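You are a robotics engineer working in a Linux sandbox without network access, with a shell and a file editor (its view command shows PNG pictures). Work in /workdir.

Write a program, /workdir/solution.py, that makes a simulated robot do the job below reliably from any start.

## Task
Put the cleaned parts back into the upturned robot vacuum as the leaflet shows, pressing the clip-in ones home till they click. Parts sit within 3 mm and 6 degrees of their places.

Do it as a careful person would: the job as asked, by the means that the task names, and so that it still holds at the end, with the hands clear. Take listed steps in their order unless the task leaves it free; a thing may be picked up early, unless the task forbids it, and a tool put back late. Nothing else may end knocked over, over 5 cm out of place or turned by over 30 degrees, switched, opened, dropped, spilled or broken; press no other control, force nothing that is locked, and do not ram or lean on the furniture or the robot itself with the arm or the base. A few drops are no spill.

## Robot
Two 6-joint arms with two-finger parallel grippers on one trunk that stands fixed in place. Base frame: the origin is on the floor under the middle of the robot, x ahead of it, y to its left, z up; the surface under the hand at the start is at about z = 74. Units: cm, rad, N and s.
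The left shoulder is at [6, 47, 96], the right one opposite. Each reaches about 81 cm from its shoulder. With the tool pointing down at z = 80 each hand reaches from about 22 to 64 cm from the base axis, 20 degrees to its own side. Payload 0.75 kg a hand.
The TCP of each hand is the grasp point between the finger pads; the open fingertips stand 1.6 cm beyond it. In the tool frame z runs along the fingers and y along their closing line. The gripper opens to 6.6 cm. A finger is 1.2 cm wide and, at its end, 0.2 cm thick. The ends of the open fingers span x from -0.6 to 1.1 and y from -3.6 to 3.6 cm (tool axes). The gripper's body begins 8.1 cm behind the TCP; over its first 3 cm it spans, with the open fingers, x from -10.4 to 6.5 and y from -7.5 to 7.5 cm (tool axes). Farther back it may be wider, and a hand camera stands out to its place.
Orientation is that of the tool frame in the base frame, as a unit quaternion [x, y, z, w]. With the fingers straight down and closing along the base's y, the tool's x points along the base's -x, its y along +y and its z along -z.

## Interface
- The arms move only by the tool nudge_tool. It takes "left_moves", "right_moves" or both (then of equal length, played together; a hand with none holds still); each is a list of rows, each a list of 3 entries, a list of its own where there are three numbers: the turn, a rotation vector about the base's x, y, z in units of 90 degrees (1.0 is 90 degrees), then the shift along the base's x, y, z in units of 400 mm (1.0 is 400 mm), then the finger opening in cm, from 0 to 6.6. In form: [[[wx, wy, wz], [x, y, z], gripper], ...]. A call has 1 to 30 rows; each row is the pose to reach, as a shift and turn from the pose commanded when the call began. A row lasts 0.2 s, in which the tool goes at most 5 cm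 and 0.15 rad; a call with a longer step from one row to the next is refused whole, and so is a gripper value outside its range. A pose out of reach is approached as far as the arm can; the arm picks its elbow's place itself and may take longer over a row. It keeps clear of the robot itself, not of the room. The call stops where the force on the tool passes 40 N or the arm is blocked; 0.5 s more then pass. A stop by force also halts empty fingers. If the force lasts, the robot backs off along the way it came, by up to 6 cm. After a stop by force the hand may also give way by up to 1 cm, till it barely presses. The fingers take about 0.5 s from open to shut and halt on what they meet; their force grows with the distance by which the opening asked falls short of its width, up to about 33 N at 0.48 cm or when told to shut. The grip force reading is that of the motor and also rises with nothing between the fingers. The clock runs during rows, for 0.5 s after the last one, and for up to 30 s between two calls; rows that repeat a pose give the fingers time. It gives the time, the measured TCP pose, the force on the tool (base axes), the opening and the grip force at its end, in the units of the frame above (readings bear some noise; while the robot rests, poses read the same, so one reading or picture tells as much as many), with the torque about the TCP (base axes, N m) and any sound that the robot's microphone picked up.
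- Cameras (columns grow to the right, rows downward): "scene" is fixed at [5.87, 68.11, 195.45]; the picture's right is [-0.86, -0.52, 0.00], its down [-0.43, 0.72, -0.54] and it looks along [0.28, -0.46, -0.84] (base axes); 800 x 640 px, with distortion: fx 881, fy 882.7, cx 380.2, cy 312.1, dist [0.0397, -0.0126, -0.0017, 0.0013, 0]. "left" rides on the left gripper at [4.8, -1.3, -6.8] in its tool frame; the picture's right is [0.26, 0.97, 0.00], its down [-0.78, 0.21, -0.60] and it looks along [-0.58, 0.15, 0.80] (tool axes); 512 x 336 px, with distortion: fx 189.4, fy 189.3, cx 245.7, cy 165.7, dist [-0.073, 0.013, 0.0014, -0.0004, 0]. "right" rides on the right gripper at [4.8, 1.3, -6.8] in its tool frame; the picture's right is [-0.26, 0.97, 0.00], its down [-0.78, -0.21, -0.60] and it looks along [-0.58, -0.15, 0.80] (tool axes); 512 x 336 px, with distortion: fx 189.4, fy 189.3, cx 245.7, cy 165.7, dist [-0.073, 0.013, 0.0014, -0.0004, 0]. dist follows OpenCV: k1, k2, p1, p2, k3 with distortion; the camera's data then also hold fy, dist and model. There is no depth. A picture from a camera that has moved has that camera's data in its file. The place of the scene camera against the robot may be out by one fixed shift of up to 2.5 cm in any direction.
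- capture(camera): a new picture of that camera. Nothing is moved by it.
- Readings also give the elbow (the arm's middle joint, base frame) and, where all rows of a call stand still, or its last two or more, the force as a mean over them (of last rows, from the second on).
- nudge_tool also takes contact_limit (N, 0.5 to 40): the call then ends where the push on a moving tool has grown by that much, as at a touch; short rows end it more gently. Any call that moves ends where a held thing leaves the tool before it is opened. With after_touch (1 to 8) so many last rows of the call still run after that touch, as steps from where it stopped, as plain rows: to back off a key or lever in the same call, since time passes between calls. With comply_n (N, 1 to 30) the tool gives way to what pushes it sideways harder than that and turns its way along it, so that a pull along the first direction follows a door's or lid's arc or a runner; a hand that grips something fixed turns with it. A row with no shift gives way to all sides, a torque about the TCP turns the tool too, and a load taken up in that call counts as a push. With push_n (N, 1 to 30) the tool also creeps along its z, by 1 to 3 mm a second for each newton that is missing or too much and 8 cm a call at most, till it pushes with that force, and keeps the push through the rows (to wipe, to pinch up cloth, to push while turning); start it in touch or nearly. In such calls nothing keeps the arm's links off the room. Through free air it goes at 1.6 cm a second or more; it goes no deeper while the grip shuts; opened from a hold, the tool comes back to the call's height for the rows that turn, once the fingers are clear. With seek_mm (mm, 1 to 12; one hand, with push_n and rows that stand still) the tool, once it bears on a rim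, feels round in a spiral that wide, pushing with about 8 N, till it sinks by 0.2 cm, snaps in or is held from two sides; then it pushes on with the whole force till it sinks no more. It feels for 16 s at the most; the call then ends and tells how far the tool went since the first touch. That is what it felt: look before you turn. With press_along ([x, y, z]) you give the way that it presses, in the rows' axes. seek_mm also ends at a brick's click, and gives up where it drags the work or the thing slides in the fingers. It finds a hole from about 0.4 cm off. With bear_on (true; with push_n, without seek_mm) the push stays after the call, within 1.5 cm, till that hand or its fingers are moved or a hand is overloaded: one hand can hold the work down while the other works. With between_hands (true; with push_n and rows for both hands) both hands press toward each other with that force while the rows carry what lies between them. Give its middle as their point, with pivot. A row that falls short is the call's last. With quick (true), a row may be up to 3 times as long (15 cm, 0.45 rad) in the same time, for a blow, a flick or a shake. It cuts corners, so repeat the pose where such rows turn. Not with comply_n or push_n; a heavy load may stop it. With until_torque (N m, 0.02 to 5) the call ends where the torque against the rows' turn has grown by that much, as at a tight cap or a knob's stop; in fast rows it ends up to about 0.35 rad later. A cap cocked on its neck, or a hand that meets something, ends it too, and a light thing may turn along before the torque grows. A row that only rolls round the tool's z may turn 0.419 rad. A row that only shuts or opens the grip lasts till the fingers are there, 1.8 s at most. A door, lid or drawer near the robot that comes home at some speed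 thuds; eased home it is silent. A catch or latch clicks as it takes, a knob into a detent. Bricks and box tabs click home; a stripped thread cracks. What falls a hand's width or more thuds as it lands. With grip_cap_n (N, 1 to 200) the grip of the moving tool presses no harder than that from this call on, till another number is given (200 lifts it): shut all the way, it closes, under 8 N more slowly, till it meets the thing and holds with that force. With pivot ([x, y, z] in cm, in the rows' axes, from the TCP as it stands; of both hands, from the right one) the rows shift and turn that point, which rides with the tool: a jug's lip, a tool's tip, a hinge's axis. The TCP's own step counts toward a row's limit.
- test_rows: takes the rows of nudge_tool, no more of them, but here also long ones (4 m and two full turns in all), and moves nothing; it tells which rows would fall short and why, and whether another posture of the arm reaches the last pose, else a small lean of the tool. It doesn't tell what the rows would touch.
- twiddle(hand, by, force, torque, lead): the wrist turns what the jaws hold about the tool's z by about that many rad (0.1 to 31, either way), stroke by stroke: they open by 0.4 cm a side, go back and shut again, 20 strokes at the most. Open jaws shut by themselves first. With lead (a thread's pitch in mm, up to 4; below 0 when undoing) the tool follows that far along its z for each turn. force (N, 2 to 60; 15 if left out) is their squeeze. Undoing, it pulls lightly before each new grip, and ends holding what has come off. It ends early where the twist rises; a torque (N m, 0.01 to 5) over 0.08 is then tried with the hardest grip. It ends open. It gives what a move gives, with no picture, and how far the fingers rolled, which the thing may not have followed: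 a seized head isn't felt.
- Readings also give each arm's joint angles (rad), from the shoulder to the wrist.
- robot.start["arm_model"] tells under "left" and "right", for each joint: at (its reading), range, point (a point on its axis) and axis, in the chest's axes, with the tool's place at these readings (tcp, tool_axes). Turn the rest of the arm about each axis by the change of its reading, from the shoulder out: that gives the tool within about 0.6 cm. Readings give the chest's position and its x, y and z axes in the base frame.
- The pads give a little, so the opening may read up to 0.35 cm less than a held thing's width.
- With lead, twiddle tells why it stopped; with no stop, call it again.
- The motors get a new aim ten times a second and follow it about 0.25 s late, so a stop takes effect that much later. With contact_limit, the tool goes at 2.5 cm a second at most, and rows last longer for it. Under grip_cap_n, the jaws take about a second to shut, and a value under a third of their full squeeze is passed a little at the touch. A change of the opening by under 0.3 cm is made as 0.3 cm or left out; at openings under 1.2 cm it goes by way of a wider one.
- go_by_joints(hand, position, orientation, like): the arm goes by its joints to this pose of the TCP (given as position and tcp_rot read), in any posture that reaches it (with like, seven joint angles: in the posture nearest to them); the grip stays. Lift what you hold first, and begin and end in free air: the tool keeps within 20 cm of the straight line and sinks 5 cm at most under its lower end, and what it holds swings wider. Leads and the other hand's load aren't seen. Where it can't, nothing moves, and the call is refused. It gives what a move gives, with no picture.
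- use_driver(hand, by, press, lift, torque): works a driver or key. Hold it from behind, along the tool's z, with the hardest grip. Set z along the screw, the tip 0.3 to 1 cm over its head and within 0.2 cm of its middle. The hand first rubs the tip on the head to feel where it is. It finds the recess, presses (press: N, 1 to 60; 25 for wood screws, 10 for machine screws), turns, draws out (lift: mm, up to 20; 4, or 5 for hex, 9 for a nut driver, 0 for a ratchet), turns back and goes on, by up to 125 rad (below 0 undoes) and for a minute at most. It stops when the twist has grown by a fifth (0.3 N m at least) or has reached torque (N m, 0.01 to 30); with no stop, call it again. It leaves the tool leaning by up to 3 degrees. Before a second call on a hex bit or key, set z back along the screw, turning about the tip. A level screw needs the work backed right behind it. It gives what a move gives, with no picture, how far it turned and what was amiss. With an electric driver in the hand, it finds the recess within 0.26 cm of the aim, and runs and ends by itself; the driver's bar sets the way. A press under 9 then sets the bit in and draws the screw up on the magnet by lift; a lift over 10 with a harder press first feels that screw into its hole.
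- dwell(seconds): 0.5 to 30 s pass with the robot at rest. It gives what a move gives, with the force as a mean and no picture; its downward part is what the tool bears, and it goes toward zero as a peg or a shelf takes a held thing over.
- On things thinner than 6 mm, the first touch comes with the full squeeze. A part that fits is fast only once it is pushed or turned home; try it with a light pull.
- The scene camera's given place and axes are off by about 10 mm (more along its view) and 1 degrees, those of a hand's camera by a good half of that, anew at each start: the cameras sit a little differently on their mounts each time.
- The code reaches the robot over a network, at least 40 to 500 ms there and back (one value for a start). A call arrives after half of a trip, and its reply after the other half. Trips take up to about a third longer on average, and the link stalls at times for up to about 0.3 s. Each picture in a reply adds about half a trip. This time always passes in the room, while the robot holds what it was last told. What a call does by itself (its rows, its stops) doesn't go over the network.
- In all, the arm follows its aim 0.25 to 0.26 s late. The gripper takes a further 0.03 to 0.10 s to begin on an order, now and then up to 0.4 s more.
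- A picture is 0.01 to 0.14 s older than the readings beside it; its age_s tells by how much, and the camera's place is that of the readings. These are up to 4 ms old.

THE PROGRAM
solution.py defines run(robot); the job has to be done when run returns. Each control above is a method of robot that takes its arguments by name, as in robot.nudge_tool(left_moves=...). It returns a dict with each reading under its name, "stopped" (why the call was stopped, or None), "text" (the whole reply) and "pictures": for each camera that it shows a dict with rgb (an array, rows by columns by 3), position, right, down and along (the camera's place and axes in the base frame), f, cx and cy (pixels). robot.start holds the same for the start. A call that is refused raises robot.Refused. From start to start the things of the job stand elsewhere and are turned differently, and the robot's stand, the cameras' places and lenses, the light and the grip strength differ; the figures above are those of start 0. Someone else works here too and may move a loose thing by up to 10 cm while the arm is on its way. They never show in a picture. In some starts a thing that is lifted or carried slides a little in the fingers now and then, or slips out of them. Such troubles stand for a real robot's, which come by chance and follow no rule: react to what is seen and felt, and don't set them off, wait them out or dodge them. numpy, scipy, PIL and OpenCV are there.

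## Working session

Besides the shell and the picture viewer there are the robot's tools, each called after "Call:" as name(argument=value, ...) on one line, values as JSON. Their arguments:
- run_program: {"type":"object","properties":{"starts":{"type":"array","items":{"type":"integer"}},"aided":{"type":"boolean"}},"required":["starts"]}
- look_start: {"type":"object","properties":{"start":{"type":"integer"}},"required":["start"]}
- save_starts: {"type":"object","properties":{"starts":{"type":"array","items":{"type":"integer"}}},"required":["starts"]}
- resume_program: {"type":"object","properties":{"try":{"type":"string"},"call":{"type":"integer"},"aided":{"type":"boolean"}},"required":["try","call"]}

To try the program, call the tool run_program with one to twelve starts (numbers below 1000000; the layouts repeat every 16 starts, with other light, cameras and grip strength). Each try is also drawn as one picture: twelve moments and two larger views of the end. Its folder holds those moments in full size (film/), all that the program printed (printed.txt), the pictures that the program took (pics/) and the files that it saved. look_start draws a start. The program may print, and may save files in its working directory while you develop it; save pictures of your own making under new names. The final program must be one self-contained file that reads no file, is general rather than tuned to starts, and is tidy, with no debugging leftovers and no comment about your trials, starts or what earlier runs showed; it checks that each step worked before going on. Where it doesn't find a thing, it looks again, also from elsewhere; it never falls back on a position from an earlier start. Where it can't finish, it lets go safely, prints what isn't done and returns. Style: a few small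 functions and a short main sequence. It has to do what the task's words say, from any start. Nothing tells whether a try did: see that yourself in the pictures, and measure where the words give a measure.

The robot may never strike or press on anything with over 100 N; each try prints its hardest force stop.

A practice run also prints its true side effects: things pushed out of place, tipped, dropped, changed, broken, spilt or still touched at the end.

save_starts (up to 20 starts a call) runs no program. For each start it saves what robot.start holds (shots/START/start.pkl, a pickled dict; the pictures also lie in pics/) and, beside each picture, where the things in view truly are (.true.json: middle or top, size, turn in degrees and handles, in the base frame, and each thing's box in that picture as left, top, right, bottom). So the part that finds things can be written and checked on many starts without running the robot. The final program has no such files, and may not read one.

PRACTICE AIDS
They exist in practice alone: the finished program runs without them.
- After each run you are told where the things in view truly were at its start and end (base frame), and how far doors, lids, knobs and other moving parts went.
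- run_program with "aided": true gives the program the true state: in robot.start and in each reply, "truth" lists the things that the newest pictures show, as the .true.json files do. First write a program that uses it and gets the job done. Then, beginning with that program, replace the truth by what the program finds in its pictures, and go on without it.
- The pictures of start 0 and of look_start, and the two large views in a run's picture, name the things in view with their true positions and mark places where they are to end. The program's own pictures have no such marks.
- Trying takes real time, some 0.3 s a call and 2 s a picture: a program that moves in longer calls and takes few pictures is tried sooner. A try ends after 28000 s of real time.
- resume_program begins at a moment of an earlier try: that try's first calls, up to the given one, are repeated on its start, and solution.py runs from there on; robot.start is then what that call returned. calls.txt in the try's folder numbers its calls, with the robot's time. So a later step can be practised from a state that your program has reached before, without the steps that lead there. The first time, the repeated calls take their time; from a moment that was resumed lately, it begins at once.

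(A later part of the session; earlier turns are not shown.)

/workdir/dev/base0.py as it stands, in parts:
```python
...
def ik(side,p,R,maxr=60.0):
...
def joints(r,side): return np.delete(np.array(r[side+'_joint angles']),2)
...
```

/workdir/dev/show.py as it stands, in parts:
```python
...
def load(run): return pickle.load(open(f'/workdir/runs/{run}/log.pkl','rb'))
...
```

```bash
cd /workdir && cat solution.py | tail -30 && python3 -c "
import pickle,numpy as np
from scipy.spatial.transform import Rotation as Rot
np.set_printoptions(precision=2,suppress=True,linewidth=200)
L=pickle.load(open('runs/006_start0/log.pkl','rb'))
for e in L:
    r=e['r']; p=np.array(r['right_position']); R=Rot.from_quat(r['right_tcp_rot']).as_matrix()
    print(e['tag'].ljust(6),r['t'],e['cp'],'p',p,'err',p-e['cp'],'rot',Rot.from_matrix(R@e['cR'].T).as_rotvec(degrees=True),'F',r['right_ft_force'])
"
```

```text
            rows=[[list(Rot.from_matrix(b@s.cR.T).as_rotvec()/(np.pi/2)),list((a-s.cp)/40),s.g] for a,b in part]
            r=s.robot.nudge_tool(**{s.side+'_moves':rows}); s.cp,s.cR=part[-1]; s.take(r)
            LOG.append(dict(kind='move',tag=tag,side=s.side,cp=s.cp.copy(),cR=s.cR.copy(),r=r))
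            odd=[k+str(r[k]) for k in r if 'reach' in k or 'short' in k or 'sound' in k]
            if r['stopped'] or odd: print(tag,r['stopped'],odd); s.cp,s.cR=s.p.copy(),s.R.copy(); return None
    return r
Arm.goj=arm_goj

def pose_for(side,target,yaw,tilt,dist,pix=(0,-0.25)):
    R=rz(yaw)@ry(tilt)@DOWN
    c,C=CAM[side]; d=C@np.array([pix[0],pix[1],1]); d/=np.linalg.norm(d)
    return np.array(target)-R@d*dist-R@c,R
import io,contextlib
def run(robot):
    A={s:Arm(robot,s) for s in ('left','right')}
    try:
      with contextlib.redirect_stdout(io.StringIO()):
        a=A['right']
        for P,R in [([40,-30,88],DOWN),([48,-6,87],rx(15)@rz(90)@DOWN)]:
            a.goj(P,R,zmin=90)
            for k in range(4):
                r=robot.dwell(seconds=1.5); LOG.append(dict(kind='move',tag='dwell',side='right',cp=a.cp.copy(),cR=a.cR.copy(),r=r))
            for k in range(3): a.go(hold=3,tag='still')
            for ax in range(3):
                for sg in [1]*5+[-1]*8:
                    a.go(a.cp+np.eye(3)[ax]*0.15*sg,tag='xyz'[ax]+'%+d'%sg)
            for ax,f in enumerate((rx,ry,rz)):
                for sg in [1]*4+[-1]*6:
                    a.go(R=f(0.6*sg)@a.cR,tag='r'+'xyz'[ax]+'%+d'%sg)
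    finally: save()
       3.4 [ 40. -30.  88.] p [ 39.82 -29.91  88.08] err [-0.18  0.09  0.08] rot [0.34 0.46 0.  ] F [4.9, 2.6, -0.8]
dwell  5.8 [ 40. -30.  88.] p [ 39.79 -29.93  88.08] err [-0.21  0.07  0.08] rot [0.34 0.46 0.  ] F [4.3, 2.4, -1.4]
dwell  8.3 [ 40. -30.  88.] p [ 39.77 -29.95  88.08] err [-0.23  0.05  0.08] rot [0.34 0.57 0.  ] F [4.8, 3.0, -2.1]
dwell  10.8 [ 40. -30.  88.] p [ 39.77 -29.97  88.08] err [-0.23  0.03  0.08] rot [0.34 0.57 0.  ] F [3.8, 1.8, -1.1]
dwell  13.2 [ 40. -30.  88.] p [ 39.75 -29.99  88.09] err [-0.25  0.01  0.09] rot [0.34 0.57 0.  ] F [2.9, 1.9, -1.2]
still  15.0 [ 40. -30.  88.] p [ 39.74 -29.99  88.09] err [-0.26  0.01  0.09] rot [0.34 0.57 0.  ] F [2.6, 1.9, -0.8]
still  17.0 [ 40. -30.  88.] p [ 39.74 -30.    88.1 ] err [-0.26  0.    0.1 ] rot [0.34 0.46 0.  ] F [2.5, 1.7, -0.8]
still  18.8 [ 40. -30.  88.] p [ 39.73 -30.01  88.11] err [-0.27 -0.01  0.11] rot [0.34 0.46 0.  ] F [3.1, 1.9, -1.0]
x+1    20.1 [ 40.15 -30.    88.  ] p [ 39.73 -30.01  88.11] err [-0.42 -0.01  0.11] rot [0.34 0.46 0.11] F [0.4, 1.8, -1.1]
x+1    21.4 [ 40.3 -30.   88. ] p [ 39.77 -30.05  88.1 ] err [-0.53 -0.05  0.1 ] rot [0.34 0.46 0.23] F [-1.7, 0.7, 0.2]
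x+1    22.5 [ 40.45 -30.    88.  ] p [ 39.81 -30.1   88.11] err [-0.64 -0.1   0.11] rot [0.34 0.34 0.11] F [-2.5, -1.3, -1.2]
x+1    23.7 [ 40.6 -30.   88. ] p [ 39.86 -30.13  88.14] err [-0.74 -0.13  0.14] rot [0.34 0.34 0.11] F [-4.5, -2.2, -0.2]
x+1    25.0 [ 40.75 -30.    88.  ] p [ 40.1  -30.07  88.28] err [-0.65 -0.07  0.28] rot [0.46 0.23 0.11] F [-5.4, -3.5, 0.1]
x-1    26.1 [ 40.6 -30.   88. ] p [ 40.13 -30.07  88.29] err [-0.47 -0.07  0.29] rot [0.46 0.23 0.11] F [-1.4, -0.9, -0.2]
x-1    27.3 [ 40.45 -30.    88.  ] p [ 40.14 -30.07  88.3 ] err [-0.31 -0.07  0.3 ] rot [0.57 0.23 0.11] F [0.7, 0.9, 0.0]
x-1    28.5 [ 40.3 -30.   88. ] p [ 40.12 -30.07  88.26] err [-0.18 -0.07  0.26] rot [0.57 0.23 0.11] F [3.6, 1.2, 0.0]
x-1    29.7 [ 40.15 -30.    88.  ] p [ 40.07 -30.11  88.2 ] err [-0.08 -0.11  0.2 ] rot [0.46 0.34 0.11] F [5.3, 1.6, -0.1]
x-1    30.9 [ 40. -30.  88.] p [ 39.89 -30.19  88.05] err [-0.11 -0.19  0.05] rot [0.34 0.46 0.11] F [5.3, 2.0, -1.1]
x-1    32.1 [ 39.85 -30.    88.  ] p [ 39.75 -30.23  87.95] err [-0.1  -0.23 -0.05] rot [0.34 0.46 0.11] F [5.6, 2.6, -1.7]
x-1    33.3 [ 39.7 -30.   88. ] p [ 39.65 -30.27  88.04] err [-0.05 -0.27  0.04] rot [0.34 0.46 0.  ] F [6.1, 1.7, -1.0]
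x-1    34.4 [ 39.55 -30.    88.  ] p [ 39.44 -30.25  88.02] err [-0.11 -0.25  0.02] rot [0.34 0.46 0.  ] F [6.1, 2.7, -1.1]
y+1    35.7 [ 39.55 -29.85  88.  ] p [ 39.37 -30.12  88.02] err [-0.18 -0.27  0.02] rot [0.34 0.46 0.  ] F [5.1, 0.9, -1.7]
y+1    36.9 [ 39.55 -29.7   88.  ] p [ 39.31 -30.01  88.01] err [-0.24 -0.31  0.01] rot [0.34 0.46 0.  ] F [3.6, 1.8, -1.4]
y+1    38.1 [ 39.55 -29.55  88.  ] p [ 39.22 -29.94  88.02] err [-0.33 -0.39  0.02] rot [0.34 0.46 0.  ] F [0.0, -0.1, -1.0]
y+1    39.3 [ 39.55 -29.4   88.  ] p [ 39.17 -29.81  88.02] err [-0.38 -0.41  0.02] rot [0.34 0.57 0.  ] F [-0.6, -0.5, -2.6]
y+1    40.5 [ 39.55 -29.25  88.  ] p [ 39.09 -29.72  88.05] err [-0.46 -0.47  0.05] rot [ 0.46  0.57 -0.11] F [-1.7, -0.6, -2.1]
y-1    41.6 [ 39.55 -29.4   88.  ] p [ 39.11 -29.7   88.07] err [-0.44 -0.3   0.07] rot [0.46 0.57 0.  ] F [0.3, 0.1, -0.5]
y-1    42.8 [ 39.55 -29.55  88.  ] p [ 39.12 -29.7   88.08] err [-0.43 -0.15  0.08] rot [0.46 0.57 0.  ] F [-0.7, -0.2, -0.5]
y-1    43.9 [ 39.55 -29.7   88.  ] p [ 39.14 -29.75  88.08] err [-0.41 -0.05  0.08] rot [0.46 0.46 0.11] F [0.9, 0.6, -1.2]
y-1    45.1 [ 39.55 -29.85  88.  ] p [ 39.2  -29.85  88.11] err [-0.35  0.    0.11] rot [0.46 0.46 0.11] F [2.7, 1.5, -0.3]
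y-1    46.4 [ 39.55 -30.    88.  ] p [ 39.26 -29.95  88.1 ] err [-0.29  0.05  0.1 ] rot [0.46 0.46 0.11] F [2.1, 1.7, -1.1]
y-1    47.5 [ 39.55 -30.15  88.  ] p [ 39.3  -30.03  88.1 ] err [-0.25  0.12  0.1 ] rot [0.46 0.34 0.11] F [4.2, 2.3, -0.7]
y-1    48.8 [ 39.55 -30.3   88.  ] p [ 39.29 -30.15  88.06] err [-0.26  0.15  0.06] rot [0.46 0.46 0.23] F [5.3, 3.6, -1.0]
y-1    50.0 [ 39.55 -30.45  88.  ] p [ 39.3  -30.27  88.07] err [-0.25  0.18  0.07] rot [0.57 0.34 0.23] F [3.9, 2.9, -0.8]
z+1    51.2 [ 39.55 -30.45  88.15] p [ 39.29 -30.33  88.17] err [-0.26  0.12  0.02] rot [0.46 0.34 0.11] F [4.3, 2.4, -1.2]
z+1    52.3 [ 39.55 -30.45  88.3 ] p [ 39.18 -30.39  88.19] err [-0.37  0.06 -0.11] rot [0.34 0.57 0.11] F [3.3, 2.2, -2.0]
z+1    53.6 [ 39.55 -30.45  88.45] p [ 39.13 -30.44  88.28] err [-0.42  0.01 -0.17] rot [0.34 0.69 0.11] F [3.5, 2.6, -1.4]
z+1    54.7 [ 39.55 -30.45  88.6 ] p [ 39.08 -30.54  88.49] err [-0.47 -0.09 -0.11] rot [0.34 0.69 0.11] F [2.2, 1.4, -2.8]
z+1    56.0 [ 39.55 -30.45  88.75] p [ 39.01 -30.58  88.5 ] err [-0.54 -0.13 -0.25] rot [0.23 0.92 0.11] F [0.7, 1.5, -4.1]
z-1    57.3 [ 39.55 -30.45  88.6 ] p [ 39.05 -30.57  88.53] err [-0.5  -0.12 -0.07] rot [0.34 0.8  0.11] F [0.8, 1.7, -2.0]
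z-1    58.5 [ 39.55 -30.45  88.45] p [ 39.15 -30.53  88.57] err [-0.4  -0.08  0.12] rot [0.46 0.57 0.11] F [1.4, 1.7, -1.8]
z-1    59.7 [ 39.55 -30.45  88.3 ] p [ 39.27 -30.49  88.55] err [-0.28 -0.04  0.25] rot [0.57 0.23 0.11] F [1.9, 0.3, -0.9]
z-1    60.9 [ 39.55 -30.45  88.15] p [ 39.31 -30.43  88.56] err [-0.24  0.02  0.41] rot [0.69 0.11 0.11] F [3.3, 1.0, 0.7]
z-1    62.0 [ 39.55 -30.45  88.  ] p [ 39.39 -30.41  88.51] err [-0.16  0.04  0.51] rot [ 0.8  -0.23  0.11] F [2.2, 1.0, 1.6]
z-1    63.1 [ 39.55 -30.45  87.85] p [ 39.43 -30.39  88.49] err [-0.12  0.06  0.64] rot [ 0.92 -0.46  0.11] F [1.0, 1.1, 1.8]
z-1    64.4 [ 39.55 -30.45  87.7 ] p [ 39.41 -30.41  88.38] err [-0.14  0.04  0.68] rot [ 0.92 -0.46  0.11] F [1.4, 1.3, 1.5]
z-1    65.6 [ 39.55 -30.45  87.55] p [ 39.4  -30.42  88.33] err [-0.15  0.03  0.78] rot [ 0.92 -0.57  0.11] F [1.5, 1.0, 2.9]
rx+1   66.8 [ 39.55 -30.45  87.55] p [ 39.31 -30.33  88.19] err [-0.24  0.12  0.64] rot [ 0.55 -0.23  0.23] F [-0.7, 0.5, 1.5]
rx+1   68.1 [ 39.55 -30.45  87.55] p [ 39.41 -30.33  88.15] err [-0.14  0.12  0.6 ] rot [ 0.52 -0.23  0.23] F [1.2, 1.0, 1.3]
rx+1   69.3 [ 39.55 -30.45  87.55] p [ 39.33 -30.32  88.05] err [-0.22  0.13  0.5 ] rot [ 0.38 -0.11 -0.12] F [2.4, 1.6, 1.0]
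rx+1   70.6 [ 39.55 -30.45  87.55] p [ 39.37 -30.4   88.04] err [-0.18  0.05  0.49] rot [0.35 0.   0.  ] F [0.8, 1.1, 1.6]
rx-1   71.7 [ 39.55 -30.45  87.55] p [ 39.37 -30.41  88.02] err [-0.18  0.04  0.47] rot [0.95 0.11 0.  ] F [2.5, 1.0, 0.9]
rx-1   72.9 [ 39.55 -30.45  87.55] p [ 39.37 -30.54  87.99] err [-0.18 -0.09  0.44] rot [ 0.98 -0.    0.11] F [1.6, 0.2, 0.9]
rx-1   74.0 [ 39.55 -30.45  87.55] p [ 39.29 -30.72  87.97] err [-0.26 -0.27  0.42] rot [0.78 0.   0.  ] F [-1.9, -1.6, 0.8]
rx-1   75.2 [ 39.55 -30.45  87.55] p [ 39.12 -30.76  87.97] err [-0.43 -0.31  0.42] rot [ 0.69  0.34 -0.11] F [-3.9, -2.1, -1.3]
rx-1   76.4 [ 39.55 -30.45  87.55] p [ 39.12 -30.77  87.98] err [-0.43 -0.32  0.43] rot [ 0.94  0.23 -0.23] F [-3.8, -2.9, -0.5]
rx-1   77.7 [ 39.55 -30.45  87.55] p [ 39.07 -30.77  87.95] err [-0.48 -0.32  0.4 ] rot [ 0.51  0.34 -0.35] F [-4.2, -2.6, -0.4]
ry+1   78.8 [ 39.55 -30.45  87.55] p [ 39.07 -30.77  87.95] err [-0.48 -0.32  0.4 ] rot [ 0.51 -0.26 -0.24] F [-4.4, -3.3, 0.7]
ry+1   80.1 [ 39.55 -30.45  87.55] p [ 38.96 -30.64  87.92] err [-0.59 -0.19  0.37] rot [ 0.62  0.06 -0.36] F [-6.2, -2.1, 0.4]
ry+1   81.2 [ 39.55 -30.45  87.55] p [ 38.97 -30.51  87.88] err [-0.58 -0.06  0.33] rot [ 0.62  0.26 -0.15] F [-5.0, -1.6, 1.1]
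ry+1   82.4 [ 39.55 -30.45  87.55] p [ 38.98 -30.51  87.85] err [-0.57 -0.06  0.3 ] rot [ 0.39  0.   -0.15] F [-5.2, -1.2, -0.1]
ry-1   83.7 [ 39.55 -30.45  87.55] p [ 39.08 -30.44  87.85] err [-0.47  0.01  0.3 ] rot [0.63 0.38 0.08] F [-2.0, -0.6, 0.0]
ry-1   84.9 [ 39.55 -30.45  87.55] p [ 39.38 -30.39  87.89] err [-0.17  0.06  0.34] rot [0.63 0.06 0.21] F [3.4, 1.5, 0.2]
ry-1   86.1 [ 39.55 -30.45  87.55] p [ 39.38 -30.47  87.73] err [-0.17 -0.02  0.18] rot [ 0.63  0.54 -0.24] F [4.0, 2.5, -0.1]
ry-1   87.2 [ 39.55 -30.45  87.55] p [ 39.42 -30.57  87.57] err [-0.13 -0.12  0.02] rot [ 0.51  0.57 -0.24] F [5.4, 2.7, -0.4]
ry-1   88.5 [ 39.55 -30.45  87.55] p [ 39.43 -30.61  87.61] err [-0.12 -0.16  0.06] rot [ 0.51  0.6  -0.34] F [5.9, 1.8, -1.1]
ry-1   89.6 [ 39.55 -30.45  87.55] p [ 39.43 -30.63  87.66] err [-0.12 -0.18  0.11] rot [ 0.4   0.74 -0.33] F [5.9, 2.3, -1.8]
rz+1   90.8 [ 39.55 -30.45  87.55] p [ 39.43 -30.62  87.65] err [-0.12 -0.17  0.1 ] rot [ 0.51  0.63 -0.24] F [4.5, 2.2, -0.9]
rz+1   92.0 [ 39.55 -30.45  87.55] p [ 39.41 -30.62  87.65] err [-0.14 -0.17  0.1 ] rot [ 0.49  0.76 -0.16] F [5.1, 2.4, -2.1]
rz+1   93.2 [ 39.55 -30.45  87.55] p [ 39.4  -30.62  87.65] err [-0.15 -0.17  0.1 ] rot [ 0.49  0.76 -0.53] F [5.5, 1.9, -0.4]
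rz+1   94.4 [ 39.55 -30.45  87.55] p [ 39.38 -30.62  87.65] err [-0.17 -0.17  0.1 ] rot [ 0.48  0.66 -0.44] F [4.5, 2.9, -1.0]
rz-1   95.5 [ 39.55 -30.45  87.55] p [ 39.38 -30.63  87.63] err [-0.17 -0.18  0.08] rot [0.48 0.66 0.16] F [3.4, 1.7, -1.8]
rz-1   96.8 [ 39.55 -30.45  87.55] p [ 39.37 -30.63  87.63] err [-0.18 -0.18  0.08] rot [0.49 0.76 0.41] F [2.5, 0.8, -1.1]
rz-1   98.0 [ 39.55 -30.45  87.55] p [ 39.38 -30.62  87.64] err [-0.17 -0.17  0.09] rot [0.5  0.64 0.21] F [2.9, 1.2, -0.1]
rz-1   99.2 [ 39.55 -30.45  87.55] p [ 39.4  -30.6   87.64] err [-0.15 -0.15  0.09] rot [0.62 0.51 0.24] F [4.1, 1.6, -0.9]
rz-1   100.5 [ 39.55 -30.45  87.55] p [ 39.44 -30.57  87.64] err [-0.11 -0.12  0.09] rot [0.74 0.39 0.5 ] F [4.3, 2.1, -0.7]
rz-1   101.8 [ 39.55 -30.45  87.55] p [ 39.42 -30.63  87.57] err [-0.13 -0.18  0.02] rot [ 0.53  0.15 -0.04] F [4.0, 1.3, -1.3]
       106.2 [48. -6. 87.] p [47.7  -6.51 86.66] err [-0.3  -0.51 -0.34] rot [-0.37  2.15 -0.21] F [-8.4, -7.3, -0.4]
dwell  108.7 [48. -6. 87.] p [47.71 -6.48 86.68] err [-0.29 -0.48 -0.32] rot [-0.37  2.15 -0.21] F [-6.0, -4.6, 0.3]
dwell  111.3 [48. -6. 87.] p [47.72 -6.46 86.68] err [-0.28 -0.46 -0.32] rot [-0.37  2.15 -0.21] F [-5.8, -4.3, 0.2]
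dwell  113.8 [48. -6. 87.] p [47.72 -6.46 86.68] err [-0.28 -0.46 -0.32] rot [-0.3   2.22 -0.12] F [-4.7, -2.7, 0.2]
dwell  116.2 [48. -6. 87.] p [47.73 -6.44 86.68] err [-0.27 -0.44 -0.32] rot [-0.3   2.22 -0.12] F [-4.5, -4.0, 0.4]
still  118.0 [48. -6. 87.] p [47.73 -6.43 86.68] err [-0.27 -0.43 -0.32] rot [-0.3   2.22 -0.12] F [-3.7, -2.7, -0.8]
still  119.7 [48. -6. 87.] p [47.73 -6.43 86.67] err [-0.27 -0.43 -0.33] rot [-0.3   2.22 -0.12] F [-3.6, -3.5, 0.4]
still  121.5 [48. -6. 87.] p [47.73 -6.42 86.67] err [-0.27 -0.42 -0.33] rot [-0.3   2.22 -0.12] F [-3.3, -2.0, -0.1]
x+1    122.6 [48.15 -6.   87.  ] p [47.7  -6.38 86.73] err [-0.45 -0.38 -0.27] rot [-0.45  2.37 -0.01] F [-7.7, -7.2, -0.5]
x+1    123.8 [48.3 -6.  87. ] p [47.8  -6.29 86.72] err [-0.5  -0.29 -0.28] rot [-0.45  2.37 -0.01] F [-8.6, -7.8, 0.2]
x+1    125.0 [48.45 -6.   87.  ] p [47.94 -6.16 86.72] err [-0.51 -0.16 -0.28] rot [-0.45  2.35  0.15] F [-8.6, -6.1, -0.7]
x+1    126.1 [48.6 -6.  87. ] p [48.01 -6.13 86.8 ] err [-0.59 -0.13 -0.2 ] rot [-0.3   2.34  0.23] F [-8.7, -6.5, -0.2]
x+1    127.3 [48.75 -6.   87.  ] p [48.19 -6.17 86.78] err [-0.56 -0.17 -0.22] rot [-0.3   2.34  0.23] F [-9.2, -6.5, -0.8]
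x-1    128.6 [48.6 -6.  87. ] p [48.24 -6.11 86.8 ] err [-0.36 -0.11 -0.2 ] rot [-0.3   2.18  0.21] F [-0.9, -0.1, 0.6]
x-1    129.8 [48.45 -6.   87.  ] p [48.28 -6.09 86.79] err [-0.17 -0.09 -0.21] rot [-0.21  2.11  0.11] F [1.6, 2.4, 1.5]
x-1    131.1 [48.3 -6.  87. ] p [48.19 -6.18 86.44] err [-0.11 -0.18 -0.56] rot [-0.37  2.29 -0.03] F [6.7, 4.3, 1.0]
x-1    132.2 [48.15 -6.   87.  ] p [48.04 -6.31 86.1 ] err [-0.11 -0.31 -0.9 ] rot [-0.54  2.62 -0.06] F [7.1, 5.3, 0.7]
x-1    133.4 [48. -6. 87.] p [47.85 -6.47 85.65] err [-0.15 -0.47 -1.35] rot [-0.86  2.97 -0.18] F [9.9, 8.7, -1.3]
x-1    134.6 [47.85 -6.   87.  ] p [47.74 -6.58 85.7 ] err [-0.11 -0.58 -1.3 ] rot [-0.86  2.97 -0.18] F [9.8, 7.4, -1.0]
x-1    135.9 [47.7 -6.  87. ] p [47.71 -6.59 85.62] err [ 0.01 -0.59 -1.38] rot [-0.86  2.97 -0.18] F [9.5, 8.3, -1.3]
x-1    137.0 [47.55 -6.   87.  ] p [47.6  -6.6  85.62] err [ 0.05 -0.6  -1.38] rot [-0.86  2.97 -0.18] F [8.7, 8.0, -1.5]
y+1    138.2 [47.55 -5.85 87.  ] p [47.4  -6.45 85.62] err [-0.15 -0.6  -1.38] rot [-0.95  3.01  0.07] F [0.6, -0.2, -2.1]
y+1    139.6 [47.55 -5.7  87.  ] p [47.28 -6.32 85.67] err [-0.27 -0.62 -1.33] rot [-0.95  3.01  0.07] F [-2.2, -2.0, -1.5]
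y+1    140.7 [47.55 -5.55 87.  ] p [47.23 -6.2  85.76] err [-0.32 -0.65 -1.24] rot [-0.94  3.03 -0.01] F [-3.5, -2.4, -2.0]
y+1    141.9 [47.55 -5.4  87.  ] p [47.34 -6.06 86.14] err [-0.21 -0.66 -0.86] rot [-0.69  2.78  0.04] F [-4.5, -4.8, -1.9]
y+1    143.1 [47.55 -5.25 87.  ] p [47.28 -5.78 86.43] err [-0.27 -0.53 -0.57] rot [-0.54  2.6   0.1 ] F [-5.9, -6.1, -0.9]
y-1    144.3 [47.55 -5.4  87.  ] p [47.28 -5.76 86.45] err [-0.27 -0.36 -0.55] rot [-0.54  2.6   0.1 ] F [-6.0, -4.2, -1.5]
y-1    145.5 [47.55 -5.55 87.  ] p [47.31 -5.74 86.43] err [-0.24 -0.19 -0.57] rot [-0.46  2.52  0.09] F [6.0, 5.0, 0.4]
y-1    146.8 [47.55 -5.7  87.  ] p [47.22 -5.83 86.19] err [-0.33 -0.13 -0.81] rot [-0.54  2.62 -0.06] F [7.0, 6.3, 0.0]
y-1    147.9 [47.55 -5.85 87.  ] p [47.18 -5.88 86.05] err [-0.37 -0.03 -0.95] rot [-0.62  2.68  0.11] F [7.7, 6.0, 0.3]
y-1    149.3 [47.55 -6.   87.  ] p [47.07 -5.96 85.84] err [-0.48  0.04 -1.16] rot [-0.78  2.82  0.29] F [8.4, 7.3, -1.6]
y-1    150.4 [47.55 -6.15 87.  ] p [47.06 -6.18 85.61] err [-0.49 -0.03 -1.39] rot [-1.02  2.9   0.3 ] F [9.8, 8.7, -0.9]
y-1    151.7 [47.55 -6.3  87.  ] p [46.98 -6.44 85.56] err [-0.57 -0.14 -1.44] rot [-1.02  2.9   0.3 ] F [7.9, 8.4, -1.0]
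y-1    152.9 [47.55 -6.45 87.  ] p [46.98 -6.55 85.67] err [-0.57 -0.1  -1.33] rot [-1.02  2.9   0.3 ] F [8.9, 7.8, -0.7]
z+1    154.2 [47.55 -6.45 87.15] p [46.95 -6.6  85.68] err [-0.6  -0.15 -1.47] rot [-0.94  2.98  0.31] F [4.4, 5.3, -2.5]
z+1    155.5 [47.55 -6.45 87.3 ] p [46.98 -6.59 85.75] err [-0.57 -0.14 -1.55] rot [-1.02  2.9   0.3 ] F [5.3, 5.6, -1.6]
z+1    156.6 [47.55 -6.45 87.45] p [46.96 -6.62 85.87] err [-0.59 -0.17 -1.58] rot [-0.94  2.98  0.31] F [5.0, 5.1, -1.5]
z+1    157.8 [47.55 -6.45 87.6 ] p [46.92 -6.63 85.98] err [-0.63 -0.18 -1.62] rot [-1.11  3.13  0.41] F [4.5, 3.9, -2.2]
z+1    158.9 [47.55 -6.45 87.75] p [46.83 -6.73 86.01] err [-0.72 -0.28 -1.74] rot [-1.19  3.37  0.44] F [1.7, 1.9, -2.2]
z-1    160.2 [47.55 -6.45 87.6 ] p [46.84 -6.73 86.06] err [-0.71 -0.28 -1.54] rot [-1.19  3.37  0.44] F [-1.6, -1.2, -2.9]
z-1    161.3 [47.55 -6.45 87.45] p [46.93 -6.67 86.11] err [-0.62 -0.22 -1.34] rot [-0.94  2.98  0.31] F [2.2, 2.3, -1.9]
z-1    162.5 [47.55 -6.45 87.3 ] p [46.96 -6.65 86.14] err [-0.59 -0.2  -1.16] rot [-0.86  2.9   0.3 ] F [4.2, 3.6, -1.0]
z-1    163.7 [47.55 -6.45 87.15] p [47.02 -6.63 86.17] err [-0.53 -0.18 -0.98] rot [-0.94  2.82  0.29] F [1.3, 1.7, -0.2]
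z-1    164.9 [47.55 -6.45 87.  ] p [47.12 -6.57 86.19] err [-0.43 -0.12 -0.81] rot [-0.62  2.66  0.27] F [4.7, 4.0, 0.8]
z-1    166.0 [47.55 -6.45 86.85] p [47.15 -6.56 86.2 ] err [-0.4  -0.11 -0.65] rot [-0.62  2.5   0.25] F [5.6, 3.8, -0.5]
z-1    167.4 [47.55 -6.45 86.7 ] p [47.15 -6.6  86.01] err [-0.4  -0.15 -0.69] rot [-0.54  2.42  0.24] F [5.4, 5.5, 0.1]
z-1    168.6 [47.55 -6.45 86.55] p [47.15 -6.61 86.  ] err [-0.4  -0.16 -0.55] rot [-0.54  2.42  0.24] F [2.1, 2.4, -0.4]
rx+1   169.8 [47.55 -6.45 86.55] p [47.12 -6.46 86.01] err [-0.43 -0.01 -0.54] rot [-0.65  2.41  0.33] F [6.3, 5.5, 1.0]
rx+1   170.9 [47.55 -6.45 86.55] p [47.23 -6.52 85.9 ] err [-0.32 -0.07 -0.65] rot [-0.67  2.48  0.43] F [5.3, 5.8, -0.4]
rx+1   172.2 [47.55 -6.45 86.55] p [47.04 -6.56 85.29] err [-0.51 -0.11 -1.26] rot [-0.94  2.78  0.57] F [8.1, 7.9, -1.6]
rx+1   173.4 [47.55 -6.45 86.55] p [47.08 -6.53 85.27] err [-0.47 -0.08 -1.28] rot [-1.13  2.74  0.34] F [9.1, 7.5, -1.7]
rx-1   174.6 [47.55 -6.45 86.55] p [46.97 -6.6  85.28] err [-0.58 -0.15 -1.27] rot [-0.7   3.21  0.47] F [3.4, 2.7, -1.4]
rx-1   175.7 [47.55 -6.45 86.55] p [47.02 -6.76 85.26] err [-0.53 -0.31 -1.29] rot [-0.5   2.95  0.58] F [1.9, 2.9, -1.6]
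rx-1   176.9 [47.55 -6.45 86.55] p [47.05 -6.98 85.4 ] err [-0.5  -0.53 -1.15] rot [-0.56  2.98  0.33] F [-3.9, -3.2, -1.5]
rx-1   178.1 [47.55 -6.45 86.55] p [47.3  -6.98 85.93] err [-0.25 -0.53 -0.62] rot [-0.29  2.67  0.19] F [-7.1, -5.4, -1.2]
rx-1   179.3 [47.55 -6.45 86.55] p [47.39 -7.02 86.23] err [-0.16 -0.57 -0.32] rot [-0.18  2.52  0.07] F [-7.4, -6.4, -0.3]
rx-1   180.4 [47.55 -6.45 86.55] p [47.35 -6.95 86.34] err [-0.2  -0.5  -0.21] rot [-0.15  2.11  0.09] F [-8.3, -6.5, -0.3]
ry+1   181.7 [47.55 -6.45 86.55] p [47.28 -6.94 86.37] err [-0.27 -0.49 -0.18] rot [-0.56  1.92  0.06] F [-7.5, -7.3, -0.4]
ry+1   182.8 [47.55 -6.45 86.55] p [47.11 -6.82 86.39] err [-0.44 -0.37 -0.16] rot [-0.39  1.96  0.22] F [-7.7, -7.2, -0.3]
ry+1   184.0 [47.55 -6.45 86.55] p [46.99 -6.69 86.4 ] err [-0.56 -0.24 -0.15] rot [-0.22  2.17  0.24] F [-8.0, -7.6, 0.3]
ry+1   185.1 [47.55 -6.45 86.55] p [46.98 -6.68 86.41] err [-0.57 -0.23 -0.14] rot [-0.62  2.11  0.56] F [-8.3, -7.2, 0.4]
ry-1   186.2 [47.55 -6.45 86.55] p [47.24 -6.46 86.36] err [-0.31 -0.01 -0.19] rot [-0.06  2.15  0.4 ] F [4.0, 3.5, 1.6]
ry-1   187.4 [47.55 -6.45 86.55] p [47.29 -6.57 86.32] err [-0.26 -0.12 -0.23] rot [-0.31  2.52  0.29] F [0.8, 1.8, 0.5]
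ry-1   188.8 [47.55 -6.45 86.55] p [47.43 -6.65 85.91] err [-0.12 -0.2  -0.64] rot [-0.39  2.56  0.22] F [5.6, 5.2, 0.2]
ry-1   190.0 [47.55 -6.45 86.55] p [47.37 -6.8  85.28] err [-0.18 -0.35 -1.27] rot [-0.72  3.02  0.04] F [8.1, 7.0, -0.5]
ry-1   191.2 [47.55 -6.45 86.55] p [47.41 -6.93 85.27] err [-0.14 -0.48 -1.28] rot [-0.72  2.81 -0.06] F [9.6, 7.7, -1.3]
ry-1   192.4 [47.55 -6.45 86.55] p [47.38 -6.93 85.25] err [-0.17 -0.48 -1.3 ] rot [-0.97  3.14  0.14] F [6.9, 5.7, -1.0]
rz+1   193.7 [47.55 -6.45 86.55] p [47.4  -6.91 85.23] err [-0.15 -0.46 -1.32] rot [-0.82  2.79 -0.33] F [9.5, 7.9, -1.0]
rz+1   195.0 [47.55 -6.45 86.55] p [47.39 -6.91 85.25] err [-0.16 -0.46 -1.3 ] rot [-0.84  2.71 -0.29] F [5.4, 5.0, -1.7]
rz+1   196.1 [47.55 -6.45 86.55] p [47.15 -7.05 85.28] err [-0.4  -0.6  -1.27] rot [-1.28  3.2  -0.26] F [-2.5, -3.0, -2.3]
rz+1   197.3 [47.55 -6.45 86.55] p [47.23 -6.84 85.35] err [-0.32 -0.39 -1.2 ] rot [-0.73  2.69 -0.02] F [6.3, 5.8, -1.0]
rz-1   198.5 [47.55 -6.45 86.55] p [47.11 -6.9  85.38] err [-0.44 -0.45 -1.17] rot [-0.95  3.12  0.39] F [-2.1, -2.0, -1.3]
rz-1   199.6 [47.55 -6.45 86.55] p [47.14 -6.88 85.41] err [-0.41 -0.43 -1.14] rot [-0.85  3.09  0.66] F [3.1, 1.2, -0.6]
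rz-1   200.9 [47.55 -6.45 86.55] p [47.26 -6.83 85.42] err [-0.29 -0.38 -1.13] rot [-0.58  2.95  0.42] F [5.2, 3.9, -1.0]
rz-1   202.2 [47.55 -6.45 86.55] p [47.39 -6.76 85.39] err [-0.16 -0.31 -1.16] rot [-0.41  2.72  0.26] F [8.1, 6.5, -0.6]
rz-1   203.3 [47.55 -6.45 86.55] p [47.44 -6.9  85.35] err [-0.11 -0.45 -1.2 ] rot [-0.79  2.72  0.2 ] F [7.4, 5.3, -1.9]
rz-1   204.6 [47.55 -6.45 86.55] p [47.43 -6.9  85.36] err [-0.12 -0.45 -1.19] rot [-0.77  2.78  0.32] F [6.5, 5.0, -2.1]
```

```bash
cd /workdir && python3 -c "
import pickle,numpy as np,sys
sys.path.insert(0,'dev')
from base0 import *
np.set_printoptions(precision=2,suppress=True,linewidth=200,formatter={'float':lambda x:'%6.2f'%x})
L=pickle.load(open('runs/006_start0/log.pkl','rb'))
q00=None
for i,e in enumerate(L):
    r=e['r']; p=np.array(r['right_position']); R=Rot.from_quat(r['right_tcp_rot']).as_matrix()
    qc=ik('right',e['cp'],e['cR'],62); qm=ik('right',p,R,62); qr=joints(r,'right')
    if e['tag']=='' : q00=qc; print(np.degrees(qc))
    if i<48 or 77<=i<150 and i%1==0 and i<128: print(e['tag'].ljust(6),np.degrees(qc-q00),'|',np.degrees(qr-q00),'|',np.degrees(qr-qc))
"
```

```text
[ 26.57  13.05 108.96  -0.00  57.98  26.57]
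       [  0.00   0.00   0.00   0.00   0.00   0.00] | [ -0.04  -0.05  -0.04   0.57   0.51  -0.44] | [ -0.04  -0.05  -0.04   0.57   0.51  -0.44]
dwell  [  0.00   0.00   0.00   0.00   0.00   0.00] | [ -0.04  -0.16   0.01   0.69   0.51  -0.44] | [ -0.04  -0.16   0.01   0.69   0.51  -0.44]
dwell  [  0.00   0.00   0.00   0.00   0.00   0.00] | [ -0.04  -0.16   0.01   0.69   0.51  -0.44] | [ -0.04  -0.16   0.01   0.69   0.51  -0.44]
dwell  [  0.00   0.00   0.00   0.00   0.00   0.00] | [ -0.04  -0.16   0.13   0.69   0.51  -0.44] | [ -0.04  -0.16   0.13   0.69   0.51  -0.44]
dwell  [  0.00   0.00   0.00   0.00   0.00   0.00] | [ -0.04  -0.28   0.13   0.69   0.40  -0.44] | [ -0.04  -0.28   0.13   0.69   0.40  -0.44]
still  [  0.00   0.00   0.00   0.00   0.00   0.00] | [ -0.04  -0.28   0.13   0.69   0.40  -0.44] | [ -0.04  -0.28   0.13   0.69   0.40  -0.44]
still  [  0.00   0.00   0.00   0.00   0.00   0.00] | [ -0.04  -0.28   0.24   0.69   0.40  -0.44] | [ -0.04  -0.28   0.24   0.69   0.40  -0.44]
still  [  0.00   0.00   0.00   0.00   0.00   0.00] | [ -0.04  -0.33   0.24   0.69   0.40  -0.44] | [ -0.04  -0.33   0.24   0.69   0.40  -0.44]
x+1    [ -0.10   0.22  -0.32   0.00   0.11  -0.10] | [ -0.15  -0.33   0.24   0.69   0.40  -0.55] | [ -0.05  -0.55   0.57   0.69   0.29  -0.45]
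x+1    [ -0.20   0.43  -0.65   0.00   0.21  -0.20] | [ -0.27  -0.33   0.24   0.69   0.40  -0.78] | [ -0.07  -0.76   0.89   0.69   0.19  -0.58]
x+1    [ -0.30   0.65  -0.97   0.00   0.32  -0.30] | [ -0.27  -0.33   0.24   0.69   0.34  -0.84] | [  0.03  -0.98   1.21   0.69   0.02  -0.54]
x+1    [ -0.40   0.86  -1.30   0.00   0.43  -0.40] | [ -0.38  -0.33   0.13   0.69   0.34  -0.95] | [  0.02  -1.20   1.42   0.69  -0.09  -0.56]
x+1    [ -0.50   1.08  -1.62   0.00   0.54  -0.50] | [ -0.44  -0.16  -0.39   0.69   0.51  -0.95] | [  0.06  -1.24   1.24   0.69  -0.03  -0.46]
x-1    [ -0.40   0.86  -1.30   0.00   0.43  -0.40] | [ -0.44  -0.16  -0.39   0.69   0.51  -0.95] | [ -0.04  -1.02   0.91   0.69   0.08  -0.56]
x-1    [ -0.30   0.65  -0.97   0.00   0.32  -0.30] | [ -0.44  -0.16  -0.44   0.69   0.51  -0.95] | [ -0.14  -0.81   0.53   0.69   0.19  -0.65]
x-1    [ -0.20   0.43  -0.65   0.00   0.21  -0.20] | [ -0.44  -0.16  -0.39   0.69   0.40  -0.95] | [ -0.24  -0.59   0.26   0.69   0.19  -0.75]
x-1    [ -0.10   0.22  -0.32   0.00   0.11  -0.10] | [ -0.44  -0.16  -0.27   0.69   0.40  -0.95] | [ -0.34  -0.38   0.05   0.69   0.29  -0.85]
x-1    [  0.00   0.00   0.00   0.00   0.00   0.00] | [ -0.44  -0.16   0.13   0.69   0.34  -0.95] | [ -0.44  -0.16   0.13   0.69   0.34  -0.95]
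x-1    [  0.10  -0.21   0.32  -0.00  -0.11   0.10] | [ -0.44  -0.33   0.53   0.69   0.11  -0.95] | [ -0.54  -0.12   0.21   0.69   0.22  -1.06]
x-1    [  0.20  -0.43   0.64  -0.00  -0.21   0.20] | [ -0.44  -0.56   0.82   0.69   0.11  -0.95] | [ -0.64  -0.13   0.18   0.69   0.32  -1.16]
x-1    [  0.31  -0.64   0.96  -0.00  -0.31   0.31] | [ -0.27  -0.85   1.22   0.69  -0.17  -0.78] | [ -0.57  -0.21   0.26   0.69   0.14  -1.09]
y+1    [  0.51  -0.54   0.80  -0.00  -0.26   0.51] | [ -0.04  -0.85   1.33   0.69  -0.17  -0.55] | [ -0.55  -0.31   0.54   0.69   0.09  -1.06]
y+1    [  0.71  -0.43   0.63  -0.00  -0.21   0.71] | [  0.13  -0.85   1.33   0.69  -0.17  -0.38] | [ -0.58  -0.42   0.70   0.69   0.04  -1.09]
y+1    [  0.91  -0.31   0.47  -0.00  -0.15   0.91] | [  0.31  -0.96   1.33   0.69  -0.06  -0.04] | [ -0.61  -0.65   0.86   0.69   0.10  -0.95]
y+1    [  1.12  -0.20   0.30  -0.00  -0.10   1.12] | [  0.54  -0.96   1.33   0.69  -0.00   0.13] | [ -0.58  -0.76   1.03   0.69   0.10  -0.98]
y+1    [  1.32  -0.09   0.14  -0.00  -0.05   1.32] | [  0.71  -0.96   1.22   0.69   0.11   0.31] | [ -0.61  -0.87   1.08   0.69   0.16  -1.01]
y-1    [  1.12  -0.20   0.30  -0.00  -0.10   1.12] | [  0.71  -0.96   1.22   0.69   0.11   0.31] | [ -0.41  -0.76   0.91   0.69   0.21  -0.81]
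y-1    [  0.91  -0.31   0.47  -0.00  -0.15   0.91] | [  0.71  -0.96   1.22   0.69   0.11   0.31] | [ -0.21  -0.65   0.75   0.69   0.27  -0.61]
y-1    [  0.71  -0.43   0.63  -0.00  -0.21   0.71] | [  0.65  -0.96   1.22   0.69  -0.00   0.13] | [ -0.06  -0.54   0.58   0.69   0.21  -0.58]
y-1    [  0.51  -0.54   0.80  -0.00  -0.26   0.51] | [  0.42  -0.96   1.22   0.69  -0.00  -0.04] | [ -0.09  -0.43   0.42   0.69   0.26  -0.55]
y-1    [  0.31  -0.64   0.96  -0.00  -0.31   0.31] | [  0.25  -0.96   1.22   0.69  -0.00  -0.27] | [ -0.06  -0.32   0.26   0.69   0.31  -0.57]
y-1    [  0.10  -0.75   1.12  -0.00  -0.37   0.10] | [  0.13  -0.96   1.22   0.69  -0.00  -0.44] | [  0.03  -0.21   0.10   0.69   0.37  -0.54]
y-1    [ -0.10  -0.86   1.28   0.00  -0.42  -0.10] | [ -0.04  -1.08   1.45   0.69  -0.17  -0.67] | [  0.07  -0.22   0.17   0.69   0.25  -0.56]
y-1    [ -0.31  -0.97   1.44   0.00  -0.47  -0.31] | [ -0.27  -1.14   1.56   0.69  -0.17  -0.84] | [  0.04  -0.17   0.13   0.69   0.30  -0.53]
z+1    [ -0.31  -1.12   1.32   0.00  -0.20  -0.31] | [ -0.27  -1.36   1.62   0.69  -0.06  -0.84] | [  0.04  -0.25   0.30   0.69   0.14  -0.53]
z+1    [ -0.31  -1.27   1.21   0.00   0.06  -0.31] | [ -0.38  -1.48   1.62   0.69   0.23  -0.84] | [ -0.07  -0.21   0.41   0.69   0.16  -0.53]
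z+1    [ -0.31  -1.42   1.09   0.00   0.33  -0.31] | [ -0.38  -1.54   1.62   0.69   0.40  -0.84] | [ -0.07  -0.12   0.53   0.69   0.07  -0.53]
z+1    [ -0.31  -1.57   0.97   0.00   0.60  -0.31] | [ -0.44  -1.88   1.73   0.69   0.74  -0.95] | [ -0.13  -0.31   0.76   0.69   0.15  -0.65]
z+1    [ -0.31  -1.72   0.85   0.00   0.87  -0.31] | [ -0.44  -1.94   1.62   0.69   1.03  -0.95] | [ -0.13  -0.22   0.77   0.69   0.16  -0.65]
z-1    [ -0.31  -1.57   0.97   0.00   0.60  -0.31] | [ -0.44  -1.94   1.62   0.69   0.92  -0.95] | [ -0.13  -0.37   0.65   0.69   0.32  -0.65]
z-1    [ -0.31  -1.42   1.09   0.00   0.33  -0.31] | [ -0.44  -1.94   1.62   0.69   0.74  -0.95] | [ -0.13  -0.52   0.53   0.69   0.41  -0.65]
z-1    [ -0.31  -1.27   1.21   0.00   0.06  -0.31] | [ -0.44  -1.94   1.62   0.69   0.34  -0.95] | [ -0.13  -0.67   0.41   0.69   0.28  -0.65]
z-1    [ -0.31  -1.12   1.32   0.00  -0.20  -0.31] | [ -0.44  -1.94   1.62   0.69   0.11  -0.95] | [ -0.13  -0.82   0.30   0.69   0.32  -0.65]
z-1    [ -0.31  -0.97   1.44   0.00  -0.47  -0.31] | [ -0.44  -1.94   1.73   0.69  -0.29  -0.95] | [ -0.13  -0.97   0.30   0.69   0.18  -0.65]
z-1    [ -0.31  -0.81   1.55   0.00  -0.74  -0.31] | [ -0.44  -1.94   1.85   0.69  -0.46  -0.95] | [ -0.13  -1.13   0.30   0.69   0.28  -0.65]
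z-1    [ -0.31  -0.66   1.66   0.00  -1.00  -0.31] | [ -0.44  -1.94   2.02   0.69  -0.86  -0.95] | [ -0.13  -1.28   0.36   0.69   0.14  -0.65]
z-1    [ -0.31  -0.50   1.77   0.00  -1.27  -0.31] | [ -0.44  -1.94   2.13   0.69  -0.98  -0.95] | [ -0.13  -1.44   0.36   0.69   0.29  -0.65]
rx+1   [ -0.60  -0.65   1.99   0.65  -1.60  -0.95] | [ -0.44  -1.88   2.25   1.20  -1.09  -1.35] | [  0.16  -1.23   0.26   0.56   0.51  -0.40]
[ 40.47  46.41  55.28  12.19  68.89 -53.00]
       [  0.00   0.00   0.00   0.00   0.00   0.00] | [ -0.59   0.40  -0.11   1.11   1.82  -0.23] | [ -0.59   0.40  -0.11   1.11   1.82  -0.23]
dwell  [  0.00   0.00   0.00   0.00   0.00   0.00] | [ -0.59   0.40  -0.17   1.11   1.93  -0.23] | [ -0.59   0.40  -0.17   1.11   1.93  -0.23]
dwell  [  0.00   0.00   0.00   0.00   0.00   0.00] | [ -0.59   0.52  -0.28   1.11   1.93  -0.29] | [ -0.59   0.52  -0.28   1.11   1.93  -0.29]
dwell  [  0.00   0.00   0.00   0.00   0.00   0.00] | [ -0.59   0.52  -0.40   1.11   1.93  -0.29] | [ -0.59   0.52  -0.40   1.11   1.93  -0.29]
dwell  [  0.00   0.00   0.00   0.00   0.00   0.00] | [ -0.59   0.52  -0.40   1.11   1.93  -0.29] | [ -0.59   0.52  -0.40   1.11   1.93  -0.29]
still  [  0.00   0.00   0.00   0.00   0.00   0.00] | [ -0.59   0.52  -0.40   1.11   1.93  -0.29] | [ -0.59   0.52  -0.40   1.11   1.93  -0.29]
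still  [  0.00   0.00   0.00   0.00   0.00   0.00] | [ -0.59   0.58  -0.51   1.11   1.93  -0.29] | [ -0.59   0.58  -0.51   1.11   1.93  -0.29]
still  [  0.00   0.00   0.00   0.00   0.00   0.00] | [ -0.59   0.58  -0.51   1.11   1.93  -0.29] | [ -0.59   0.58  -0.51   1.11   1.93  -0.29]
x+1    [ -0.10   0.30  -0.57  -0.00   0.28  -0.04] | [ -0.59   0.80  -0.97   1.11   2.39  -0.29] | [ -0.49   0.50  -0.40   1.11   2.11  -0.25]
x+1    [ -0.20   0.61  -1.15  -0.01   0.57  -0.08] | [ -0.59   1.09  -1.48   1.11   2.62  -0.29] | [ -0.39   0.48  -0.34   1.12   2.05  -0.20]
x+1    [ -0.30   0.92  -1.73  -0.01   0.86  -0.13] | [ -0.59   1.61  -2.40   1.11   3.02  -0.29] | [ -0.29   0.69  -0.67   1.12   2.16  -0.16]
x+1    [ -0.40   1.24  -2.33  -0.02   1.15  -0.16] | [ -0.59   1.72  -2.86   1.11   3.31  -0.29] | [ -0.19   0.48  -0.53   1.13   2.16  -0.12]
x+1    [ -0.50   1.56  -2.93  -0.03   1.45  -0.20] | [ -0.65   2.07  -3.49   1.11   3.59  -0.40] | [ -0.15   0.51  -0.56   1.13   2.14  -0.20]
x-1    [ -0.40   1.24  -2.33  -0.02   1.15  -0.16] | [ -0.65   2.18  -3.66   1.11   3.59  -0.40] | [ -0.25   0.94  -1.33   1.13   2.44  -0.24]
x-1    [ -0.30   0.92  -1.73  -0.01   0.86  -0.13] | [ -0.65   2.18  -3.66   1.11   3.42  -0.40] | [ -0.35   1.26  -1.93   1.12   2.57  -0.28]
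x-1    [ -0.20   0.61  -1.15  -0.01   0.57  -0.08] | [ -0.65   2.18  -2.97   1.11   3.02  -0.40] | [ -0.45   1.57  -1.83   1.12   2.45  -0.32]
x-1    [ -0.10   0.30  -0.57  -0.00   0.28  -0.04] | [ -0.65   2.07  -2.29   1.11   2.73  -0.40] | [ -0.55   1.76  -1.72   1.11   2.45  -0.36]
x-1    [  0.00   0.00   0.00   0.00   0.00   0.00] | [ -0.65   2.07  -1.48   1.11   2.33  -0.40] | [ -0.65   2.07  -1.48   1.11   2.33  -0.40]
x-1    [  0.10  -0.30   0.56   0.00  -0.28   0.04] | [ -0.65   1.72  -0.91   1.11   2.10  -0.40] | [ -0.75   2.02  -1.47   1.10   2.38  -0.45]
x-1    [  0.20  -0.59   1.12   0.01  -0.55   0.09] | [ -0.65   1.72  -0.57   1.11   1.93  -0.40] | [ -0.85   2.32  -1.68   1.10   2.48  -0.49]
x-1    [  0.30  -0.89   1.66   0.01  -0.82   0.14] | [ -0.59   1.38   0.01   1.11   1.53  -0.40] | [ -0.90   2.26  -1.66   1.09   2.35  -0.54]
y+1    [  0.42  -0.64   1.19  -0.03  -0.63   0.31] | [ -0.36   1.38   0.01   1.11   1.59  -0.40] | [ -0.78   2.01  -1.19   1.13   2.22  -0.71]
y+1    [  0.54  -0.38   0.71  -0.06  -0.44   0.48] | [ -0.19   1.32   0.01   1.11   1.70  -0.23] | [ -0.73   1.70  -0.71   1.17   2.14  -0.71]
y+1    [  0.66  -0.12   0.23  -0.10  -0.24   0.65] | [ -0.07   1.32  -0.17   1.11   1.82  -0.00] | [ -0.73   1.44  -0.40   1.21   2.06  -0.65]
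y+1    [  0.78   0.14  -0.26  -0.14  -0.04   0.82] | [ -0.07   1.32  -0.91   1.11   2.22   0.11] | [ -0.85   1.18  -0.65   1.25   2.26  -0.71]
y+1    [  0.89   0.40  -0.76  -0.18   0.16   1.00] | [  0.21   1.32  -1.37   1.11   2.39   0.40] | [ -0.68   0.92  -0.61   1.29   2.23  -0.60]
y-1    [  0.78   0.14  -0.26  -0.14  -0.04   0.82] | [  0.21   1.32  -1.48   1.11   2.39   0.40] | [ -0.56   1.18  -1.22   1.25   2.43  -0.43]
y-1    [  0.66  -0.12   0.23  -0.10  -0.24   0.65] | [  0.21   1.32  -1.37   1.11   2.22   0.40] | [ -0.45   1.44  -1.60   1.21   2.46  -0.25]
y-1    [  0.54  -0.38   0.71  -0.06  -0.44   0.48] | [  0.21   1.32  -0.91   1.11   1.93   0.40] | [ -0.33   1.70  -1.63   1.17   2.37  -0.08]
y-1    [  0.42  -0.64   1.19  -0.03  -0.63   0.31] | [  0.21   1.32  -0.68   1.11   1.82   0.17] | [ -0.21   1.96  -1.87   1.13   2.45  -0.14]
y-1    [  0.30  -0.89   1.66   0.01  -0.82   0.14] | [  0.21   1.32  -0.17   1.11   1.59  -0.00] | [ -0.09   2.21  -1.83   1.09   2.41  -0.14]
y-1    [  0.19  -1.14   2.13   0.05  -1.01  -0.03] | [  0.04   1.21   0.41   1.11   1.42  -0.23] | [ -0.15   2.34  -1.72   1.06   2.43  -0.20]
y-1    [  0.07  -1.38   2.59   0.09  -1.19  -0.21] | [ -0.07   0.69   1.44   1.22   0.90  -0.52] | [ -0.14   2.07  -1.15   1.13   2.10  -0.31]
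y-1    [ -0.05  -1.63   3.05   0.13  -1.38  -0.38] | [ -0.19   0.40   1.84   1.22   0.79  -0.58] | [ -0.14   2.03  -1.21   1.09   2.16  -0.20]
z+1    [ -0.05  -1.71   2.91   0.11  -1.16  -0.33] | [ -0.19   0.40   1.84   1.22   0.90  -0.58] | [ -0.14   2.12  -1.07   1.11   2.06  -0.25]
z+1    [ -0.05  -1.80   2.78   0.09  -0.95  -0.28] | [ -0.19   0.29   1.84   1.22   0.90  -0.58] | [ -0.14   2.09  -0.94   1.13   1.85  -0.30]
z+1    [ -0.05  -1.88   2.64   0.07  -0.73  -0.23] | [ -0.19   0.12   1.84   1.22   1.13  -0.58] | [ -0.14   2.00  -0.80   1.15   1.86  -0.35]
z+1    [ -0.05  -1.96   2.50   0.05  -0.51  -0.18] | [ -0.19   0.00   1.84   1.22   1.30  -0.58] | [ -0.14   1.97  -0.66   1.17   1.82  -0.40]
z+1    [ -0.05  -2.04   2.36   0.03  -0.30  -0.13] | [ -0.25   0.00   1.84   1.22   1.70  -0.58] | [ -0.19   2.05  -0.52   1.19   2.00  -0.45]
z-1    [ -0.05  -1.96   2.50   0.05  -0.51  -0.18] | [ -0.25   0.00   1.84   1.22   1.70  -0.58] | [ -0.19   1.97  -0.66   1.17   2.22  -0.40]
z-1    [ -0.05  -1.88   2.64   0.07  -0.73  -0.23] | [ -0.25  -0.11   1.72   1.22   1.53  -0.58] | [ -0.19   1.77  -0.92   1.15   2.26  -0.35]
z-1    [ -0.05  -1.80   2.78   0.09  -0.95  -0.28] | [ -0.25  -0.11   1.72   1.22   1.42  -0.58] | [ -0.19   1.69  -1.05   1.13   2.36  -0.30]
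z-1    [ -0.05  -1.71   2.91   0.11  -1.16  -0.33] | [ -0.25  -0.11   1.72   1.22   1.19  -0.58] | [ -0.19   1.60  -1.19   1.11   2.35  -0.25]
z-1    [ -0.05  -1.63   3.05   0.13  -1.38  -0.38] | [ -0.25  -0.11   1.72   1.22   0.90  -0.58] | [ -0.19   1.51  -1.32   1.09   2.28  -0.20]
z-1    [ -0.05  -1.54   3.18   0.15  -1.59  -0.43] | [ -0.25  -0.11   1.84   1.22   0.79  -0.69] | [ -0.19   1.43  -1.34   1.07   2.38  -0.26]
z-1    [ -0.05  -1.45   3.30   0.17  -1.80  -0.48] | [ -0.25  -0.23   2.13   1.22   0.44  -0.80] | [ -0.19   1.22  -1.18   1.05   2.24  -0.32]
z-1    [ -0.05  -1.36   3.43   0.19  -2.01  -0.53] | [ -0.25  -0.23   2.24   1.22   0.44  -0.80] | [ -0.19   1.13  -1.19   1.03   2.46  -0.27]
rx+1   [ -0.21  -1.65   4.08   0.78  -2.68  -0.99] | [ -0.36  -0.23   2.30   1.74   0.04  -1.21] | [ -0.15   1.42  -1.78   0.96   2.73  -0.21]
rx+1   [ -0.38  -1.92   4.71   1.38  -3.34  -1.47] | [ -0.59  -0.23   2.64   2.31  -0.47  -1.78] | [ -0.21   1.70  -2.07   0.94   2.87  -0.31]
rx+1   [ -0.54  -2.20   5.34   1.98  -4.00  -1.95] | [ -0.65  -0.23   4.02   3.00  -1.79  -2.52] | [ -0.11   1.97  -1.32   1.01   2.21  -0.57]
rx+1   [ -0.70  -2.46   5.95   2.60  -4.64  -2.45] | [ -0.76  -0.28   4.30   3.40  -2.19  -2.52] | [ -0.06   2.18  -1.65   0.80   2.45  -0.07]
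```

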